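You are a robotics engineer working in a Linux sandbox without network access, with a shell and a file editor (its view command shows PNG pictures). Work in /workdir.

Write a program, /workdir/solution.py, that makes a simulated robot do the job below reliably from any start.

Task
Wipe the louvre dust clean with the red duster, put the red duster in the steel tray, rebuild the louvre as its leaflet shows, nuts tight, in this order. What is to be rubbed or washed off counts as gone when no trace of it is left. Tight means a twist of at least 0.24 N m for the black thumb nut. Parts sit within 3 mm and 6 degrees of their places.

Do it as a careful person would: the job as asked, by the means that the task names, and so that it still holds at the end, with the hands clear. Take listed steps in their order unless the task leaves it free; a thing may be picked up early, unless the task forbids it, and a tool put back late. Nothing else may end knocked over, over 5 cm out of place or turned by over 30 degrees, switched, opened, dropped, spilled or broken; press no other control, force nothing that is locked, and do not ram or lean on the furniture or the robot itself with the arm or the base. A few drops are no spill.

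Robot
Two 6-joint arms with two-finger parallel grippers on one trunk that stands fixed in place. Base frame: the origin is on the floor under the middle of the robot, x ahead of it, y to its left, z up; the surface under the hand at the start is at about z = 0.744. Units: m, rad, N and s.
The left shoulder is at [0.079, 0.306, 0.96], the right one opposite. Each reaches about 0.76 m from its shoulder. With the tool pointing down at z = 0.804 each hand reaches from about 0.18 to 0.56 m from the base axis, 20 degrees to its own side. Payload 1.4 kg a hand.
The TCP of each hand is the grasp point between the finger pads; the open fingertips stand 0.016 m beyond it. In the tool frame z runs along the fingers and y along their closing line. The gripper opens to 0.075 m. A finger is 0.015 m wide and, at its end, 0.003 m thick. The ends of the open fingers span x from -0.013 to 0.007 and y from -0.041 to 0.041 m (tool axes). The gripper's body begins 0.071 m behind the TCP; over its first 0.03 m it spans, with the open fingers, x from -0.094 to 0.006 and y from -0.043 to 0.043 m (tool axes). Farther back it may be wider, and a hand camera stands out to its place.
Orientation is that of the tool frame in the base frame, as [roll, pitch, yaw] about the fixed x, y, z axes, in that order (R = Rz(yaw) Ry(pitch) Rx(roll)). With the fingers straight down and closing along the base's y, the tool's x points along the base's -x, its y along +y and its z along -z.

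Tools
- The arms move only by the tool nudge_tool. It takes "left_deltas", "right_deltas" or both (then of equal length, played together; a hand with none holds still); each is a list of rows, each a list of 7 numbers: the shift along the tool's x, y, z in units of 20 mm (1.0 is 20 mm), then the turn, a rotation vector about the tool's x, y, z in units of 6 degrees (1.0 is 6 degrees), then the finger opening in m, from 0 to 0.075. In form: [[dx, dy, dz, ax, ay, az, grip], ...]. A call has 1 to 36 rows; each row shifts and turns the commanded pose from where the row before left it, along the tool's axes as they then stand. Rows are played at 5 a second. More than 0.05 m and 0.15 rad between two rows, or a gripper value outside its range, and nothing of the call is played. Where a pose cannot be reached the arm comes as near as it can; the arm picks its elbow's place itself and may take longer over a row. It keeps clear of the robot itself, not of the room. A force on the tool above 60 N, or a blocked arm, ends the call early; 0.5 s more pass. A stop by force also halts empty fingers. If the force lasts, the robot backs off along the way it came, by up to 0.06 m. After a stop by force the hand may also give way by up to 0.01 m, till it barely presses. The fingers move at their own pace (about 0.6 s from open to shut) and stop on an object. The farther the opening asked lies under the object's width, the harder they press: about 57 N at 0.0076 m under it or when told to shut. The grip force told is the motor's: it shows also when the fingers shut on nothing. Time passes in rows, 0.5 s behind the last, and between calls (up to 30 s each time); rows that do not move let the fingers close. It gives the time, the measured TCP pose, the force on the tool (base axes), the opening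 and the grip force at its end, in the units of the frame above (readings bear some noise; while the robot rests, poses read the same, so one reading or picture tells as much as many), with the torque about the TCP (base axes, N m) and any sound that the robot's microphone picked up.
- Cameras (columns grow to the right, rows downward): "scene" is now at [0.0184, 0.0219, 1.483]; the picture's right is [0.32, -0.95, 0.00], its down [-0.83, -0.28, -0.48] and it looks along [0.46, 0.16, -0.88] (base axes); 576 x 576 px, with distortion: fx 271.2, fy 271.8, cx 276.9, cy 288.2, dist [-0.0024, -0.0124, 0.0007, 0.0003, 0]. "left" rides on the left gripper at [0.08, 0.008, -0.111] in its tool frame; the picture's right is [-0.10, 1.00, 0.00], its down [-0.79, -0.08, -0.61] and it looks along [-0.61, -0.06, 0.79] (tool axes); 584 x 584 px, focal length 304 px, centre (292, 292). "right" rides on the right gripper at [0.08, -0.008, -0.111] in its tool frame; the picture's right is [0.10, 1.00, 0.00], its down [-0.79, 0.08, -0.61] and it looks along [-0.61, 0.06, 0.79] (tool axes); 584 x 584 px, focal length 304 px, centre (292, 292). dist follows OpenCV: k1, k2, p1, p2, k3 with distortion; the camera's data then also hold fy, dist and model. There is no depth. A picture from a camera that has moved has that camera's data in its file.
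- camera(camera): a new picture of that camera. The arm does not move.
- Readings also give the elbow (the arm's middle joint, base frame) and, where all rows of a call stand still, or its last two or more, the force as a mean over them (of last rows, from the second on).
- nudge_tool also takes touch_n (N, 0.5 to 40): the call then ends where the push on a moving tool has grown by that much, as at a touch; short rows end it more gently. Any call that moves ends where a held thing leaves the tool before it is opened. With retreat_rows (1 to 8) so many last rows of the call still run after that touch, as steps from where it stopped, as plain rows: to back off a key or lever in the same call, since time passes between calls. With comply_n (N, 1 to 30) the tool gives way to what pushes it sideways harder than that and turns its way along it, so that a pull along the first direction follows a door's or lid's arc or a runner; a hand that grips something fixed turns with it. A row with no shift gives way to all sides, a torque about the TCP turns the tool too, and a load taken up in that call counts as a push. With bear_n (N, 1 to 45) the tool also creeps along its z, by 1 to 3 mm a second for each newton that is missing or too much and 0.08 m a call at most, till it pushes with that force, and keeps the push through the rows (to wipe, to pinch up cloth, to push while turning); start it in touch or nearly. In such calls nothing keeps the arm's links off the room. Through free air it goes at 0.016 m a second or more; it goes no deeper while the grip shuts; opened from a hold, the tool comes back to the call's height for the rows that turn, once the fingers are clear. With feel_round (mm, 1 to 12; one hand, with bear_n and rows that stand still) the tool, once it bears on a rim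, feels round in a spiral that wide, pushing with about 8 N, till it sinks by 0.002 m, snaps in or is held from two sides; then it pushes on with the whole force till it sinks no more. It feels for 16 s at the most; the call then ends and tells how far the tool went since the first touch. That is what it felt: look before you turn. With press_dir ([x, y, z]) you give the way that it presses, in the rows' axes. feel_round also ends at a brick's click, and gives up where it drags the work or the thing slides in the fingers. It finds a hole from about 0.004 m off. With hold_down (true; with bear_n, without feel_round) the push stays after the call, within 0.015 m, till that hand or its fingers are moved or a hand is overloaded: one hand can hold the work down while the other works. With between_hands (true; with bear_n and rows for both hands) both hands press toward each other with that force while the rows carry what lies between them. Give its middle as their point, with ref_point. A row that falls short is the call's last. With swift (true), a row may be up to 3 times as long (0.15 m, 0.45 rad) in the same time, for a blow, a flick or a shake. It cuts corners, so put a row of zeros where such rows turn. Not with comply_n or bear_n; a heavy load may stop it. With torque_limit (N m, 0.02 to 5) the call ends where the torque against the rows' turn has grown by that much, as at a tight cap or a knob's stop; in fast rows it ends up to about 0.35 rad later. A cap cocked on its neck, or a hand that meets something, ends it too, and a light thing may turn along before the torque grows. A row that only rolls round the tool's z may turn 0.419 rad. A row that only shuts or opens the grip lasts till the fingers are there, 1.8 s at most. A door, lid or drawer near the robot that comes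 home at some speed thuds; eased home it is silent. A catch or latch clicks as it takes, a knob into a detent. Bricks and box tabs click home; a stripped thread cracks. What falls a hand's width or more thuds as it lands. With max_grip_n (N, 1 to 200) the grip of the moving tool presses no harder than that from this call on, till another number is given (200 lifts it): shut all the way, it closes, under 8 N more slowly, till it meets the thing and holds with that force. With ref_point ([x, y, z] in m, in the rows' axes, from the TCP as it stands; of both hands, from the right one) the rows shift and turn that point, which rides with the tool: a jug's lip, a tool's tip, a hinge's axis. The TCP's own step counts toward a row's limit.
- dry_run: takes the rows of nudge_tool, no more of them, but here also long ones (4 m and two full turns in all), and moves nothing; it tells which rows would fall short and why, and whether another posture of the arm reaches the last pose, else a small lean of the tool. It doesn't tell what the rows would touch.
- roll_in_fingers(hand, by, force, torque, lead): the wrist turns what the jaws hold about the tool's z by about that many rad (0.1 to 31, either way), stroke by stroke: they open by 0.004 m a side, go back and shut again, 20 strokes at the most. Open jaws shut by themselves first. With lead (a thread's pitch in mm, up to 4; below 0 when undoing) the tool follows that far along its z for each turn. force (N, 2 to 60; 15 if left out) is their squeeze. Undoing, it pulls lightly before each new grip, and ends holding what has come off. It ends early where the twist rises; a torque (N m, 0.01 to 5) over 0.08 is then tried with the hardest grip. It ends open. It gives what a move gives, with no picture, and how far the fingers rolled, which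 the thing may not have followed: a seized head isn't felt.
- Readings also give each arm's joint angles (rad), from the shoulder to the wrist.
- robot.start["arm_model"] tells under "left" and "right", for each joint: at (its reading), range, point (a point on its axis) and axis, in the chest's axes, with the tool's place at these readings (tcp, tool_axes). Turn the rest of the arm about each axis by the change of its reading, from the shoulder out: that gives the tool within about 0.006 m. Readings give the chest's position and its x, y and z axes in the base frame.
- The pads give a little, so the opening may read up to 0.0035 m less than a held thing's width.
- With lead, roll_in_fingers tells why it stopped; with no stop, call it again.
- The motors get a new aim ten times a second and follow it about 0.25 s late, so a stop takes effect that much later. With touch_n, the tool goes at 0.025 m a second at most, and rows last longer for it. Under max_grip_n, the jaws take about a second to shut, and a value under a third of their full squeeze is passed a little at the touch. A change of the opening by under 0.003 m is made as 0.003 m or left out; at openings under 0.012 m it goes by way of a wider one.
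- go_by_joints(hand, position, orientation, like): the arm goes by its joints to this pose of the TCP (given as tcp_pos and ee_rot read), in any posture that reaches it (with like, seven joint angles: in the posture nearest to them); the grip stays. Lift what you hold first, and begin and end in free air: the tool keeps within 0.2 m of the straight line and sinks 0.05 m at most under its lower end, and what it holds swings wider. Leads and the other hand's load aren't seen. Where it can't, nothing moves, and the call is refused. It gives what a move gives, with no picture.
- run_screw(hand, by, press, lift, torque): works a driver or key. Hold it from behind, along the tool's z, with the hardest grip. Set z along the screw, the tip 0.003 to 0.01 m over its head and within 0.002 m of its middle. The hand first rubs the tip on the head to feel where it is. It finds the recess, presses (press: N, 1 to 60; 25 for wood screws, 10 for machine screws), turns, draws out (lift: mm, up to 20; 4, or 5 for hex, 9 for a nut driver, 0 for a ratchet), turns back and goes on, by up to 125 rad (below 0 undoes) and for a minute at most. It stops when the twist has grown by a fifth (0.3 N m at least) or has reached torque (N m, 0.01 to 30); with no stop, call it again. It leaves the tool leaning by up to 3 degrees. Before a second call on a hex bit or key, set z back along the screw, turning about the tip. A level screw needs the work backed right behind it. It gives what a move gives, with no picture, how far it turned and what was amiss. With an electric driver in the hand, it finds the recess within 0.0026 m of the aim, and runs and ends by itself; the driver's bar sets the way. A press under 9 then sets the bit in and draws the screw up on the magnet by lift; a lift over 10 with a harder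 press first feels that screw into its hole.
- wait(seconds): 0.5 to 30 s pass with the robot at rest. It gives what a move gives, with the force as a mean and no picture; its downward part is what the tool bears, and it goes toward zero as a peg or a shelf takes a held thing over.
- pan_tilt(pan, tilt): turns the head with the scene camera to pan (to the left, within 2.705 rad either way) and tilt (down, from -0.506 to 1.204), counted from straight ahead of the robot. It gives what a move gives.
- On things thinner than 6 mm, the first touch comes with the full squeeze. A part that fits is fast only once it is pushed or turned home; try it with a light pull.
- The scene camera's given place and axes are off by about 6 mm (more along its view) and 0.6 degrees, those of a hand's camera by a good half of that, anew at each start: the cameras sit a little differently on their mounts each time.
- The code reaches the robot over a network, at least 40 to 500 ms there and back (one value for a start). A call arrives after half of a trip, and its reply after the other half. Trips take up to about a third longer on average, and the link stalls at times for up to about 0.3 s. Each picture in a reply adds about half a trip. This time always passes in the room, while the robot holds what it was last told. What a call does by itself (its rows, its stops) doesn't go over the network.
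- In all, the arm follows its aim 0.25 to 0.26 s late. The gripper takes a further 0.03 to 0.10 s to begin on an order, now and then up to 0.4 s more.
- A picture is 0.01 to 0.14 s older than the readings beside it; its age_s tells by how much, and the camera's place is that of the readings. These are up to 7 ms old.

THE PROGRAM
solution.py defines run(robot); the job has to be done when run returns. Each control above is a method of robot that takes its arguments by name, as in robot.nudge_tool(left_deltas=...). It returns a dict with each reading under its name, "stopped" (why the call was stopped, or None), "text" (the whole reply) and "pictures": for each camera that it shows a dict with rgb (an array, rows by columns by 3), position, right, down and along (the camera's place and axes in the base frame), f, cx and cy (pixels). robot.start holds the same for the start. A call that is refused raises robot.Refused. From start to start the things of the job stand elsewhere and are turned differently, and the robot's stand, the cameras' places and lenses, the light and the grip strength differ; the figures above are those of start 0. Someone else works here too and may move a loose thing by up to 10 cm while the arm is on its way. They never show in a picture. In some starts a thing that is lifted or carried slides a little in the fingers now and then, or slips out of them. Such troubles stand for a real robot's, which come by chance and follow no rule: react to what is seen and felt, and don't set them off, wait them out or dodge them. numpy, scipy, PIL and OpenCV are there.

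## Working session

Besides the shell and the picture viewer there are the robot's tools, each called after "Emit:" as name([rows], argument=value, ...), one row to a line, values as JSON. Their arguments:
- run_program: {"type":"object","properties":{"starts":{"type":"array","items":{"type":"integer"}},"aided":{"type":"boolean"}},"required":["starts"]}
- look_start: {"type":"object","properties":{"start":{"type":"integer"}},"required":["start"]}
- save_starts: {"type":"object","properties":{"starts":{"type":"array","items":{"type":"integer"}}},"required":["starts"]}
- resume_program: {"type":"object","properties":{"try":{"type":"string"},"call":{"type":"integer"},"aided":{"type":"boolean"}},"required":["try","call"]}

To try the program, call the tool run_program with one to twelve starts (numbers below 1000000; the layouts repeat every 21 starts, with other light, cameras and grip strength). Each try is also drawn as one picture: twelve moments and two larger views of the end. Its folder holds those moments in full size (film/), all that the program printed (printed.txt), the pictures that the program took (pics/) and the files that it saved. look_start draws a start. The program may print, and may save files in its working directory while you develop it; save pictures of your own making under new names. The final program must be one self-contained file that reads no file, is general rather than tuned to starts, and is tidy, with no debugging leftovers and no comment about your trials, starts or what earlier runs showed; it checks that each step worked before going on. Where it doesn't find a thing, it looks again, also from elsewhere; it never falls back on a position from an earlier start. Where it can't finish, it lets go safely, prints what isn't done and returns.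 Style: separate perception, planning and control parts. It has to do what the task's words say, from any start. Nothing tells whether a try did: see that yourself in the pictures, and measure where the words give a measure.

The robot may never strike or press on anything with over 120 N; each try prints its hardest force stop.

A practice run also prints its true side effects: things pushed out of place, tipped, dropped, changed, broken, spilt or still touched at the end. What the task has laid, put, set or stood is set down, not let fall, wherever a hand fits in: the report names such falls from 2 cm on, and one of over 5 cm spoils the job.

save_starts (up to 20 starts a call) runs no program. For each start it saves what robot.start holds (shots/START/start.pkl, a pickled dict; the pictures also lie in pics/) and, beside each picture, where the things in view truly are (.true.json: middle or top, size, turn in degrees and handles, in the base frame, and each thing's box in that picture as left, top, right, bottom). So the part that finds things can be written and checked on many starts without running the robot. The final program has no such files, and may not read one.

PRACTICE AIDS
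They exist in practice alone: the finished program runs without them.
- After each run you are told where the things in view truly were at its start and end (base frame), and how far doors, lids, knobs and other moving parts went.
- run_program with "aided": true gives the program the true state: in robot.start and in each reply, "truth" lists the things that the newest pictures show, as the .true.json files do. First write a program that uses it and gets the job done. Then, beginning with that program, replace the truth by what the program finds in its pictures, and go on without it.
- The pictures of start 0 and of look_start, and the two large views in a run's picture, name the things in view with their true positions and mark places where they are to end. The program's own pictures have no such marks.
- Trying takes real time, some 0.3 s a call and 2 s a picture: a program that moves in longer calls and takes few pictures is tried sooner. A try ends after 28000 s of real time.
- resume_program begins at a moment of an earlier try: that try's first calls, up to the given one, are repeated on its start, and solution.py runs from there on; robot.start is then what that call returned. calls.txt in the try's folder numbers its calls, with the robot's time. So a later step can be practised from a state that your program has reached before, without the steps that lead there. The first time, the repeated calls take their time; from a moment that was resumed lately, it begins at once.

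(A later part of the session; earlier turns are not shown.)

```bash
cd /workdir && cp -r runs/032_* keep/ 2>&1 | tail -2; ls keep | tail -15; ./sm 032 2>&1 | tail -120
```

```text
031_start55
031_start58
031_start59
031_start76
031_start97
032_start105
032_start106
032_start107
032_start108
032_start109
032_start110
032_start111
032_start112
032_start113
032_start114
032_start105 parts@0 off@5 tray@33 opening@42 v1@62 v2@88 v3@115 v4@141 v5@165 v6@193 v7@219 v8@245 v9@273 bar@297 <307 LOST tie bar 0.0 [13 12 60]> <307 !LEFT TOOL> <314 HUNT tie bar [13.2 12.2 0 -8> <354 !tie bar nogo> reach@480 s1@480 s2@518 <528 LOST strip 0.0 [102 274 89]> <528 !LEFT TOOL> <535 HUNT strip [102.6 273.4 0 -2> <562 !strip nogo> n1@626 n2@691 <701 LOST nut 0.0 [130 -56 57]> <701 !LEFT TOOL> <708 HUNT nut [129.9 -55.4 0 -13.> n3@778 n4@838 <849 !nut is not where it was see> <855 HUNT nut [191.6 -56.7 -22.6> <866 !nut is not where it was see> <872 HUNT nut [191.5 -56.4 -22.6> <883 !nut is not where it was see> <889 HUNT nut [191.3 -56.6 -22.6> <900 !nut is not where it was see> <906 HUNT nut [191.2 -56.3 -22.7> finish@961 <962 END t 2224.2 real 2005 left> 

032_start106 parts@0 off@17 tray@39 opening@48 v1@86 v2@112 v3@140 v4@169 v5@195 v6@224 v7@248 v8@274 v9@300 bar@326 <336 LOST tie bar 0.0 [103 17 78> <336 !LEFT TOOL> <343 HUNT tie bar [104.3 16.6 0 -> <352 !fingers did not get tie bar> <360 HUNT tie bar [104.5 35.2 0 -> <360 !nohand tie bar> <366 HUNT tie bar [108.3 40.6 0 -> <366 !nohand tie bar> <372 HUNT tie bar [107.9 40.8 0 -> <408 HUNT tie bar [0 0 0 90] Fals> <414 HUNT tie bar [130 0 0 90] (a> <419 !tie bar is not where it was> <425 HUNT tie bar [136.6 26.3 0 -> <432 !fingers did not get tie bar> <440 HUNT tie bar [-23 96.8 0 -22> <481 !tie bar nogo> <481 SKIPPED tie bar nogo> finish@481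 <491 SKIPPED> reach@491 s1@491 s2@519 <529 LOST strip 0.0 [84 219 82]> <529 !LEFT TOOL> <536 HUNT strip [84.2 218.4 0 -35> <562 !strip nogo> n1@623 n2@683 <693 LOST nut 0.0 [138 -12 54]> <693 !LEFT TOOL> <700 HUNT nut [137.6 -11.6 0 1.7]> n3@765 n4@823 <849 HUNT nut [0 0 0 90] False ['> <855 HUNT nut [130 0 0 90] False> <861 HUNT nut [-0 470 0 0] False> <867 HUNT nut [-0 300 0 0] False> <873 HUNT nut [240 470 0 90] Fals> <879 HUNT nut [260 220 0 90] Fals> <885 HUNT nut [260 -0 0 90] False> <891 HUNT nut [260 -250 0 90] Fal> <897 HUNT nut [-0 -300 0 0] False> <904 HUNT nut [30 -470 0 0] False> <904 !no nut is to be found> <930 HUNT nut [0 0 0 90] False ['> <936 HUNT nut [130 0 0 90] False> <942 HUNT nut [-0 470 0 0] False> <948 HUNT nut [-0 300 0 0] False> <954 HUNT nut [240 470 0 90] Fals> <960 HUNT nut [260 220 0 90] Fals> <966 HUNT nut [260 -0 0 90] False> <972 HUNT nut [260 -250 0 90] Fal> <978 HUNT nut [-0 -300 0 0] False> <985 HUNT nut [30 -470 0 0] False> <985 !no nut is to be found> <993 !nohand nut> <999 HUNT nut [66.1 168.5 -22.6 0> <1025 HUNT nut [0 0 0 90] False ['> <1031 HUNT nut [130 0 0 90] False> <1037 HUNT nut [-0 470 0 0] False> <1043 HUNT nut [-0 300 0 0] False> <1049 HUNT nut [240 470 0 90] Fals> <1055 HUNT nut [260 220 0 90] Fals> <1061 HUNT nut [260 -0 0 90] False> <1067 HUNT nut [260 -250 0 90] Fal> <1073 HUNT nut [-0 -300 0 0] False> <1080 HUNT nut [30 -470 0 0] False> <1080 !no nut is to be found> <1106 HUNT nut [0 0 0 90] False ['> <1112 HUNT nut [130 0 0 90] False> <1118 HUNT nut [-0 470 0 0] False> <1124 HUNT nut [-0 300 0 0] False> <1130 HUNT nut [240 470 0 90] Fals> <1136 HUNT nut [260 220 0 90] Fals> <1142 HUNT nut [260 -0 0 90] False> <1148 HUNT nut [260 -250 0 90] Fal> <1154 HUNT nut [-0 -300 0 0] False> <1161 HUNT nut [30 -470 0 0] False>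 <1161 !no nut is to be found> <1187 HUNT nut [0 0 0 90] False ['> <1193 HUNT nut [130 0 0 90] False> <1199 HUNT nut [-0 470 0 0] False> <1205 HUNT nut [-0 300 0 0] False> <1211 HUNT nut [240 470 0 90] Fals> <1217 HUNT nut [260 220 0 90] Fals> <1223 HUNT nut [260 -0 0 90] False> <1229 HUNT nut [260 -250 0 90] Fal> <1235 HUNT nut [-0 -300 0 0] False> <1242 HUNT nut [30 -470 0 0] False> <1242 !no nut is to be found> <1268 HUNT nut [0 0 0 90] False ['> <1274 HUNT nut [130 0 0 90] False> <1280 HUNT nut [-0 470 0 0] False> <1286 HUNT nut [-0 300 0 0] False> <1292 HUNT nut [240 470 0 90] Fals> <1298 HUNT nut [260 220 0 90] Fals> <1304 HUNT nut [260 -0 0 90] False> <1310 HUNT nut [260 -250 0 90] Fal> <1316 HUNT nut [-0 -300 0 0] False> <1323 HUNT nut [30 -470 0 0] False> <1323 !no nut is to be found> <1323 SKIPPED no nut is to be foun> finish@1323 <1324 END t 3021.4 real 2784 left> 

032_start107 parts@0 off@5 tray@39 opening@49 v1@51 v2@77 v3@103 v4@127 v5@157 v6@183 v7@209 v8@235 v9@259 bar@286 <296 LOST tie bar 0.0 [119 7 85]> <296 !LEFT TOOL> <303 HUNT tie bar [119.2 6.9 0 -7> <303 !nohand tie bar> <309 HUNT tie bar [231 20.4 -30.8> <309 !nohand tie bar> <315 HUNT tie bar [230.4 20.9 -31> <315 !nohand tie bar> <321 HUNT tie bar [224.7 74.9 -28> <333 !fingers did not get tie bar> <341 HUNT tie bar [233.9 21.1 -16> <362 held UNSEEN fit 26/67/164 [-> <376 !tie bar nogo> <383 held UNSEEN fit 21/66/164 [-> <389 held UNSEEN fit 18/65/164 [-> <393 !tie bar does not sit in fin> <393 SKIPPED tie bar does not sit> finish@393 <395 SKIPPED> reach@395 s1@395 s2@422 <437 LOST strip 0.0 [-8 60 72]> <437 !LEFT TOOL> <444 HUNT strip [-7.6 59.6 0 -68.> <458 held UNSEEN fit 19/59/208 [-> <472 !strip nogo> <479 held UNSEEN fit 25/56/208 [0> <495 !strip nogo> n1@605 n2@666 n3@723 n4@778 <788 LOST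 nut 0.0 [200 150 87]> <788 !LEFT TOOL> <795 HUNT nut [200.2 150.1 0 -0.4> finish@853 <854 END t 1775.7 real 1963 left> 

032_start108 parts@0 off@5 tray@37 opening@46 v1@84 v2@108 v3@132 v4@158 v5@184 v6@211 v7@235 v8@263 v9@290 bar@316 <338 LOST tie bar 0.0 [0 -16 48]> <338 !LEFT TOOL> <346 HUNT tie bar [0.7 -15.9 0 90> <377 !tie bar nogo> reach@409 s1@409 <420 LOST strip 0.0 [99 94 80]> <420 !LEFT TOOL> <427 HUNT strip [98.7 94 0 -68.2]> <465 HUNT strip [87.5 0 6 90 ] (a> <465 !strip unseen> <477 HUNT strip [87.5 0 6 90 ] (a> s2@507 n1@542 <552 LOST nut 0.0 [130 -206 35]> <552 !LEFT TOOL> <560 HUNT nut [131.4 -206.6 0 -26> n2@622 n3@679 n4@734 <737 drag left [245.5 368.6 -17 ]> <765 !nut nogo> finish@816 <817 END t 1795.1 real 1806 left> 

032_start109 parts@0 off@40 tray@65 opening@74 v1@76 v2@105 v3@132 v4@161 v5@193 v6@225 v7@260 v8@284 v9@309 bar@336 <347 LOST tie bar 0.0 [70 -21 78> <347 !LEFT TOOL> <354 HUNT tie bar [70 -21 0 95.1]> reach@386 s1@386 <397 LOST strip 0.0 [-4 60 80]> <397 !LEFT TOOL> <404 HUNT strip [-2.6 58.8 0 -76.> <438 !strip nogo> s2@509 n1@540 <568 !nut nogo> <576 LOST nut 0.0 [87 148 48]> <576 !LEFT TOOL> <590 HUNT nut [87.5 148.5 19 0 ]> <596 HUNT nut [87.3 148.7 0 -14.5> <641 HUNT nut [87.5 148.5 19 0 ]> <641 !nut unseen> <653 HUNT nut [87.5 148.5 19 0 ]> <656 !nohand nut> <668 HUNT nut [87.5 148.5 19 0 ]> <674 HUNT nut [165.3 183.7 -11.2> n2@749 n3@821 <825 drag left [194.4 170.2 -17.9> n4@885 <885 ROUTE GAP 1.6> <888 drag left [149.3 582.8 -18.5> finish@952 <953 END t 2111.5 real 2163 left> 

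032_start110 parts@0 off@19 <35 ROUTE GAP -5.3> tray@41 opening@50 <80 MOVED nut [-55 -80] by [2 6> <80 LOST nut 0.0 [104 60 50]> <80 !LEFT TOOL> v1@101 v2@127 v3@151 v4@184 v5@210 v6@236 v7@260 v8@284 v9@310 bar@334 <350 LOST tie bar 0.0 [78 -38 57> <350 !LEFT TOOL> <357 HUNT tie bar [79 -37.9 0 40.> <364 !fingers did not get tie bar> <372 HUNT tie bar [80.4 -41.5 0 4> <372 !nohand tie bar> <378 HUNT tie bar [84.4 -48.8 0 4> <378 !nohand tie bar> <384 HUNT tie bar [82.9 -49 0 41.> <420 HUNT tie bar [0 0 0 90] (arr> <420 !nohand tie bar> <426 HUNT tie bar [-70.9 81.2 -0.> <452 HUNT tie bar [0 0 0 90] Fals> <458 HUNT tie bar [130 0 0 90] Fa> <464 HUNT tie bar [-0 470 0 0] Fa> <470 HUNT tie bar [-0 300 0 0] Fa> <476 HUNT tie bar [240 470 0 90]> <482 HUNT tie bar [260 220 0 90]> <488 HUNT tie bar [260 -0 0 90] F> <494 HUNT tie bar [260 -250 0 90]> <500 HUNT tie bar [-0 -300 0 0] F> <506 HUNT tie bar [30 -470 0 0] F> <506 !no tie bar is to be found> <532 HUNT tie bar [0 0 0 90] (arr> <532 !nohand tie bar> <532 SKIPPED nohand tie bar> finish@532 <533 SKIPPED> reach@533 s1@533 <563 !strip nogo> <571 LOST strip 0.0 [87 -1 36]> <571 !LEFT TOOL> <585 HUNT strip [87.5 0 6 90 ] (a> <591 HUNT strip [86.1 -0.3 0 90 ]> <618 !strip nogo> <734 HUNT strip [87.5 0 6 90 ] (a> <734 !strip unseen> <734 SKIPPED strip unseen> finish@734 s2@735 finish@764 <765 SKIPPED> n1@765 <771 HUNT nut [104.2 60.7 0 15 ]> n2@833 n3@889 n4@947 finish@1006 <1007 END t 2413.9 real 2525 left> 

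032_start111 parts@0 off@5 tray@39 opening@48 v1@87 v2@128 v3@156 v4@184 v5@211 v6@235 v7@260 v8@287 v9@313 bar@343 <353 LOST tie bar 0.0 [154 -2 77> <353 !LEFT TOOL> <360 HUNT tie bar [153.5 -2.1 0 8> <364 !nohand tie bar> <370 HUNT tie bar [171.3 -15.9 -1> <370 !nohand tie bar> <376 HUNT tie bar [472.7 128.7 -3> <380 !nohand tie bar> <386 HUNT tie bar [171.6 -13.6 -2> <386 !nohand tie bar> <392 HUNT tie bar [471.9 124.3 -3> <396 !nohand tie bar> <402 HUNT tie bar [171.5 -15.7 -1> <406 !nohand tie bar> <406 SKIPPED nohand tie bar> finish@406 <407 SKIPPED> reach@407 s1@407 <418 LOST strip 0.0 [135 93 85]> <418 !LEFT TOOL> <425 HUNT strip [135.8 93.3 0 -68> s2@466 n1@496 n2@564 <575 LOST nut 0.0 [120 -192 55]> <575 !LEFT TOOL> <582 HUNT nut [120.9 -191.8 0 9.8> n3@646 <651 !nut is not where it was see> <657 HUNT nut [131.2 -224.8 -23.5> <663 drag right [289.1 51.1 -17 ]> n4@732 <763 !nut nogo> <788 ROUTE GAP 2.6> <802 held UNSEEN fit 17/30/44 [-0> <811 !nut nogo> <842 !nut is not where it was see> <854 HUNT nut [-87.5 -148.5 19 0> <860 HUNT nut [-127.1 54 -22.9 -0> <860 ROUTE GAP -16.5> <865 !nut is not where it was see> <877 HUNT nut [-87.5 -148.5 19 0> <883 HUNT nut [-126.9 55.7 -23 -0> <924 HUNT nut [-87.5 -148.5 19 0> <924 !nut unseen> <924 SKIPPED nut unseen> finish@924 <925 END t 2108.7 real 2281 left> 

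032_start112 parts@0 off@21 tray@56 opening@65 v1@88 <120 !vane nogo> v2@148 <177 !vane unseen> v3@210 v4@286 <286 !nohand vane> v5@313 v6@341 v7@368 v8@393 v9@419 bar@443 <454 MOVED bar [260 28] by [-7 -> <455 LOST tie bar 0.0 [233 13 41> <455 !LEFT TOOL> <463 HUNT tie bar [233 13.4 0 -96> <506 HUNT tie bar [0 0 8 90] (arr> <506 !tie bar unseen> <518 HUNT tie bar [0 0 8 90] (arr> <558 !tie bar unseen> <570 HUNT tie bar [0 0 8 90] (arr> <613 !tie bar unseen> <625 HUNT tie bar [0 0 8 90] (arr> <670 !tie bar unseen> <682 HUNT tie bar [0 0 8 90] (arr> <724 !tie bar unseen> <736 HUNT tie bar [0 0 8 90] (arr> <779 !tie bar unseen> <779 SKIPPED tie bar unseen> finish@779 <780 SKIPPED> reach@780 s1@780 s2@813 <825 LOST strip 0.0 [-57 16 59]> <825 !LEFT TOOL> <832 HUNT strip [-57.3 15.6 0 -84> n1@866 <871 !nut is not where it was see> <878 HUNT nut [-153.8 -521.8 -20.> <889 LOST nut 0.0 [125 190 73]> <889 !LEFT TOOL> <896 HUNT nut [124.9 190.3 0 -20.> n2@952 <974 !nut nogo> n3@1037 n4@1101 <1272 SKIPPED nut nogo> finish@1272 <1282 END t 2630.9 real 3089 left> 

032_start113 parts@0 off@19 tray@37 <46 !duster does not lie inside> opening@73 v1@111 v2@137 v3@161 <161 !nohand vane> v4@189 v5@216 v6@246 v7@272 v8@296 v9@321 bar@350 <361 LOST tie bar 0.0 [32 -9 64]> <361 !LEFT TOOL> <369 HUNT tie bar [32.1 -9.7 0 88> <397 HUNT tie bar [0 0 0 90] (arr> <402 !tie bar is not where it was> <408 HUNT tie bar [-65.3 96.6 0 7> <408 !nohand tie bar> <414 HUNT tie bar [67.3 -87.4 0 5> <442 HUNT tie bar [0 0 0 90] (arr> <442 !nohand tie bar> <448 HUNT tie bar [-67.8 84 -5.8> reach@493 s1@493 s2@524 <534 LOST strip 0.0 [66 204 56]> <534 !LEFT TOOL> <541 HUNT strip [66.6 203.9 0 -42> n1@570 <580 LOST nut 0.0 [7 405 42]> <580 !LEFT TOOL> <588 HUNT nut [8.1 405.5 0 46.1]> <588 !nohand nut> <594 HUNT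 nut [147.6 440.3 -12.4> n2@659 <683 !nut nogo> n3@744 n4@803 <831 HUNT nut [0 0 0 90] False ['> <837 HUNT nut [130 0 0 90] False> <843 HUNT nut [-0 470 0 0] False> <849 HUNT nut [-0 300 0 0] False> <855 HUNT nut [240 470 0 90] Fals> <861 HUNT nut [260 220 0 90] Fals> <867 HUNT nut [260 -0 0 90] False> <874 HUNT nut [260 -250 0 90] Fal> <880 HUNT nut [-0 -300 0 0] False> <886 HUNT nut [30 -470 0 0] False> <886 !no nut is to be found> <892 !nohand nut> <898 HUNT nut [-87.6 170 -22.7 -0> <926 HUNT nut [0 0 0 90] False ['> <932 HUNT nut [130 0 0 90] False> <938 HUNT nut [-0 470 0 0] False> <944 HUNT nut [-0 300 0 0] False> <950 HUNT nut [240 470 0 90] Fals> <956 HUNT nut [260 220 0 90] Fals> <962 HUNT nut [260 -0 0 90] False> <969 HUNT nut [260 -250 0 90] Fal> <975 HUNT nut [-0 -300 0 0] False> <981 HUNT nut [30 -470 0 0] False> <981 !no nut is to be found> <987 !nohand nut> <993 HUNT nut [-87.5 167.8 -22.6> <1021 HUNT nut [0 0 0 90] False ['> <1027 HUNT nut [130 0 0 90] False> <1033 HUNT nut [-0 470 0 0] False> <1039 HUNT nut [-0 300 0 0] False> <1045 HUNT nut [240 470 0 90] Fals> <1051 HUNT nut [260 220 0 90] Fals> <1057 HUNT nut [260 -0 0 90] False> <1064 HUNT nut [260 -250 0 90] Fal> <1070 HUNT nut [-0 -300 0 0] False> <1076 HUNT nut [30 -470 0 0] False> <1076 !no nut is to be found> <1082 !nohand nut> <1088 HUNT nut [-86.5 171.9 -22.7> <1116 HUNT nut [0 0 0 90] False ['> <1122 HUNT nut [130 0 0 90] False> <1128 HUNT nut [-0 470 0 0] (array> <1128 !nohand nut> <1128 SKIPPED nohand nut> finish@1128 <1129 END t 2667.7 real 2566 left> 

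032_start114 parts@0 off@5 tray@39 opening@48 v1@68 v2@97 v3@126 v4@150 v5@174 v6@198 v7@224 v8@253 v9@283 bar@314 <326 LOST tie bar 0.0 [5 15 55]> <326 !LEFT TOOL> <333 HUNT tie bar [4.7 14.4 0 -87> reach@363 s1@363 s2@391 <401 LOST strip 0.0 [114 468 55]> <401 !LEFT TOOL> <408 HUNT strip [114.2 468 0 -2.9> <432 !strip nogo> n1@457 <471 held UNSEEN fit 12/30/44 [0> n2@521 <531 LOST nut 0.0 [107 -118 64]> <531 !LEFT TOOL> <538 HUNT nut [106.8 -118.3 0 -11> <560 !nut nogo> n3@616 n4@702 finish@776 <777 END t 1644.8 real 1731 left> 
```

```bash
cd /workdir && wc src/*.py && cat src/90_job.py
```

```text
   174    873   6744 src/10_geometry.py
   220   1420  10673 src/20_shapes.py
   356   2266  19463 src/30_pictures.py
    92    517   4727 src/40_calibration.py
   274   1837  14960 src/50_finding.py
   119    962   8124 src/55_strays.py
   133    925   7545 src/60_room.py
   255   1872  15015 src/65_grasps.py
   184   1019   9741 src/70_arm.py
   241   1206  12119 src/80_cell.py
   455   2520  24363 src/85_handling.py
   172    866   8696 src/90_job.py
  2675  16283 142170 total


# ======================================================================================================
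# The job
# ======================================================================================================


class Job:
    """The task's steps in their order. Each one checks its result, and raises Trouble to be tried again."""

    TRIES = 7
    STOCK = {DUSTER: 1, TRAY: 1, STRIP: 2, VANE: 9, BAR: 1, NUT: 4}
    STRIP_GOALS = [flat_pose(u, 0, STRIP.size[2], np.pi / 2) for u in STUDS[::2, 0]]
    NUT_GOALS = [pose([*stud, STRIP.size[2] + NUT.size[2]]) for stud in STUDS]

    def __init__(self, robot):
        self.robot, self.workplace, self.at_seat, self.attempt, self.rakings_left = robot, None, None, 0, 6
        self.steps = [("finding the louvre and its parts", "look_round"), ("wiping the dust off", "wipe"),
                      ("putting the duster in the tray", "stow_duster"), ("clearing the frame's opening", "clear_opening")]
        self.steps += [(f"fitting vane {i + 1}", "fit", VANE, pose([0, v, 0])) for i, v in enumerate(SLOTS)]
        self.steps += [("fitting the tie bar", "fit", BAR, flat_pose(0, 0, 0.008, np.pi / 2))]
        self.steps += [("bringing the nuts within reach", "gather_nuts")]
        self.steps += [(f"fitting trim strip {i + 1}", "fit", STRIP, goal) for i, goal in enumerate(self.STRIP_GOALS)]
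        self.steps += [(f"fitting and tightening nut {i + 1}", "screw_on", NUT, goal) for i, goal in enumerate(self.NUT_GOALS)]

    def look_round(self):
        if self.workplace is None:
            self.workplace = Workplace(self.robot)
            self.room, self.fitter, self.wiper = self.workplace.room, Fitter(self.workplace), Wiper(self.workplace)
        self.workplace.clear_view()
        self.workplace.find(self.STOCK)

    def wipe(self):
        for depth in (0.003, 0.006, 0.009):
            self.wiper.fetch_for(self.wiper.stroke_ends())
            self.wiper.wipe(depth)
            if not self.wiper.dust_left():
                return
        raise Trouble("some dust is still to be seen")

    def stow_duster(self):
        self.workplace.find({TRAY: 1})
        if not self.room.all_of(TRAY):
            raise Trouble("the tray is not to be found")
        tray = self.room.all_of(TRAY)[0]
        floor = place_of(tray.place) - (TRAY.size[2] - 0.004) * UP
        if all(np.isinf(leaning(self.room, arm, [floor + 0.02 * UP])[1]) for arm in self.workplace.arms):
            self.workplace.refute(tray)
            raise Trouble("no hand reaches the tray")
        self.wiper.fetch_for([floor + 0.02 * UP])
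        self.wiper.lay(floor)
        if not self.room.all_of(TRAY):
            self.room.things.append(tray)
        if not any(cloth.lies_in(self.room.all_of(TRAY)[0], 0.85 - 0.025 * self.attempt) for cloth in self.room.all_of(DUSTER)):
            raise Trouble("the duster does not lie inside the tray")

    def clear_opening(self):
        """Nuts that lie inside the frame would be shut in by the vanes, so they are set aside first."""
        opening = np.stack(grid((-0.07, 0.07), (-0.13, 0.13), [TABLE]), -1)
        arm = self.workplace.nearest_arm(np.zeros(3))
        for _ in range(5):
            self.workplace.use(arm)
            self.workplace.take_stock(self.workplace.look(arm, opening, nearest=0.18), [NUT], np.array([-0.1, 0.1, -0.16, 0.16]))
            inside = [nut for nut in self.room.all_of(NUT) if (np.abs(place_of(nut.place)[:2]) < (0.085, 0.135)).all()]
            if not inside:
                return
            spots = free_spots(self.room, [arm.calibration], 0.05) or free_spots(self.room, [arm.calibration], 0.03)
            self.fitter.take(inside, [pose(spot + NUT.size[2] * UP) for spot in spots])
            self.fitter.set_down()
        raise Trouble("a nut still lies inside the frame")

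    def gather_nuts(self):
        """A nut that the fingers cannot get behind is raked nearer while there is still a loose strip to do it with."""
        arms = self.workplace.arms
        if self.fitter.holding:
            self.fitter.put_aside()
        while self.rakings_left:
            self.workplace.find({NUT: len(STUDS), STRIP: 1})
            far = [nut for nut in self.room.all_of(NUT) if is_out_of_reach(self.room, arms, nut)]
            if not far or not self.room.all_of(STRIP):
                return
            self.rakings_left -= 1
            nut = self.workplace.seen_again(min(far, key=lambda nut: norm(place_of(nut.place))))
            self.fitter.rake(nut, lambda nut: best_grasp(self.room, arms, [nut], [nut.place]).cost < 2, self.STRIP_GOALS[0])

    def fetch(self, part, goal):
        things = self.workplace.one_more(part)
        if not things:
            raise Trouble(f"no {part.name} is to be found")
        things = sorted((thing for thing in things if thing.astray), key=lambda thing: -thing.place[2, 3])[:1] or things
        if part is VANE:
            things = sorted(things, key=lambda thing: -thing.place[1, 3])[:1]
        self.fitter.take(things, [goal])

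    def fit(self, part, goal):
        """After a try that got as far as the seat, looks there first, so that no seat gets a second part."""
        fitter, seat = self.fitter, SEATS[part]
        if fitter.holding and fitter.misfits > 1 and part is not VANE:
            fitter.put_aside()
        elif not fitter.holding and self.at_seat and fitter.sits_right(*self.at_seat, part, goal, seat.rest):
            return
        if not fitter.holding:
            self.fetch(part, goal)
        if not fitter.carry(seat.clear + 0.012) and part in (BAR, STRIP) and self.attempt % 3 == 0:
            fitter.put_back()
            raise Trouble(f"the {part.name} does not sit in the fingers as it should")
        self.at_seat = fitter.grasp.arm, fitter.grasp.goal @ fitter.grasp.hold
        if not fitter.insert():
            raise Trouble(f"the {part.name} does not go into its seat")
        fitter.release()
        if not fitter.sits_right(*self.at_seat, part, goal, seat.rest):
            raise Trouble(f"the {part.name} is not seen down in its seat")

    def screw_on(self, part, goal):
        self.fit(part, goal)
        nut = min(self.room.all_of(part, fitted=True), key=lambda nut: norm(place_of(nut.place) - place_of(goal)))
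        driver = NutDriver(self.workplace, nut)
        self.at_seat = driver.arm, driver.arm.tool
        tight = driver.run_down()
        if not (self.fitter.sits_right(*self.at_seat, part, goal) and tight):
            raise Trouble("the nut has not come down tight")

    def recover(self):
        """Backs the hands off the work, and forgets a part that a hand has lost."""
        if self.fitter.grasp and not self.fitter.holding:
            self.fitter.grasp.arm.set_fingers(self.fitter.grasp.arm.opening + 0.012)
            self.room.held.place = self.fitter.grasp.arm.tool @ self.fitter.in_hand
            self.room.lose(self.room.held)
            self.fitter.grasp = self.room.held = None
        for arm in self.workplace.arms:
            if arm.tool[2, 3] < 0.06:
                arm.press(within_reach(arm.calibration, raised(arm.tool, 0.07 - arm.tool[2, 3])), step=0.008)

    def do(self, action, *arguments):
        """Tries a step a few times. Gives what was wrong in the end, or None."""
        problem = self.at_seat = None
        for self.attempt in range(self.TRIES):
            try:
                if self.attempt and self.workplace:
                    self.recover()
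                return getattr(self, action)(*arguments)
            except Trouble as trouble:
                problem = str(trouble)
        return problem

    def finish(self):
        """Puts down what a hand may still hold, and takes the hands clear."""
        self.recover()
        if self.fitter.holding:
            self.fitter.put_aside()
        if self.wiper.has_duster():
            self.wiper.lay(place_of(self.room.held.place) - DUSTER.size[2] * UP)
        for arm in self.workplace.arms:
            self.workplace.park(arm)

    def run(self):
        """After a step that cannot be done, only the steps of its own kind are still tried."""
        failed = []
        while self.steps and all(step[1:3] == self.steps[0][1:3] for step in failed):
            problem = self.do(*self.steps[0][1:])
            step = self.steps.pop(0)
            if problem:
                failed.append(step)
                print(f"Not done: {step[0]}, as {problem}.")
            if self.workplace and (failed or not self.steps):
                self.do("finish")
        if self.steps:
            print("Not begun: " + ", ".join(step[0] for step in self.steps) + ".")


def run(robot):
    Job(robot).run()
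```

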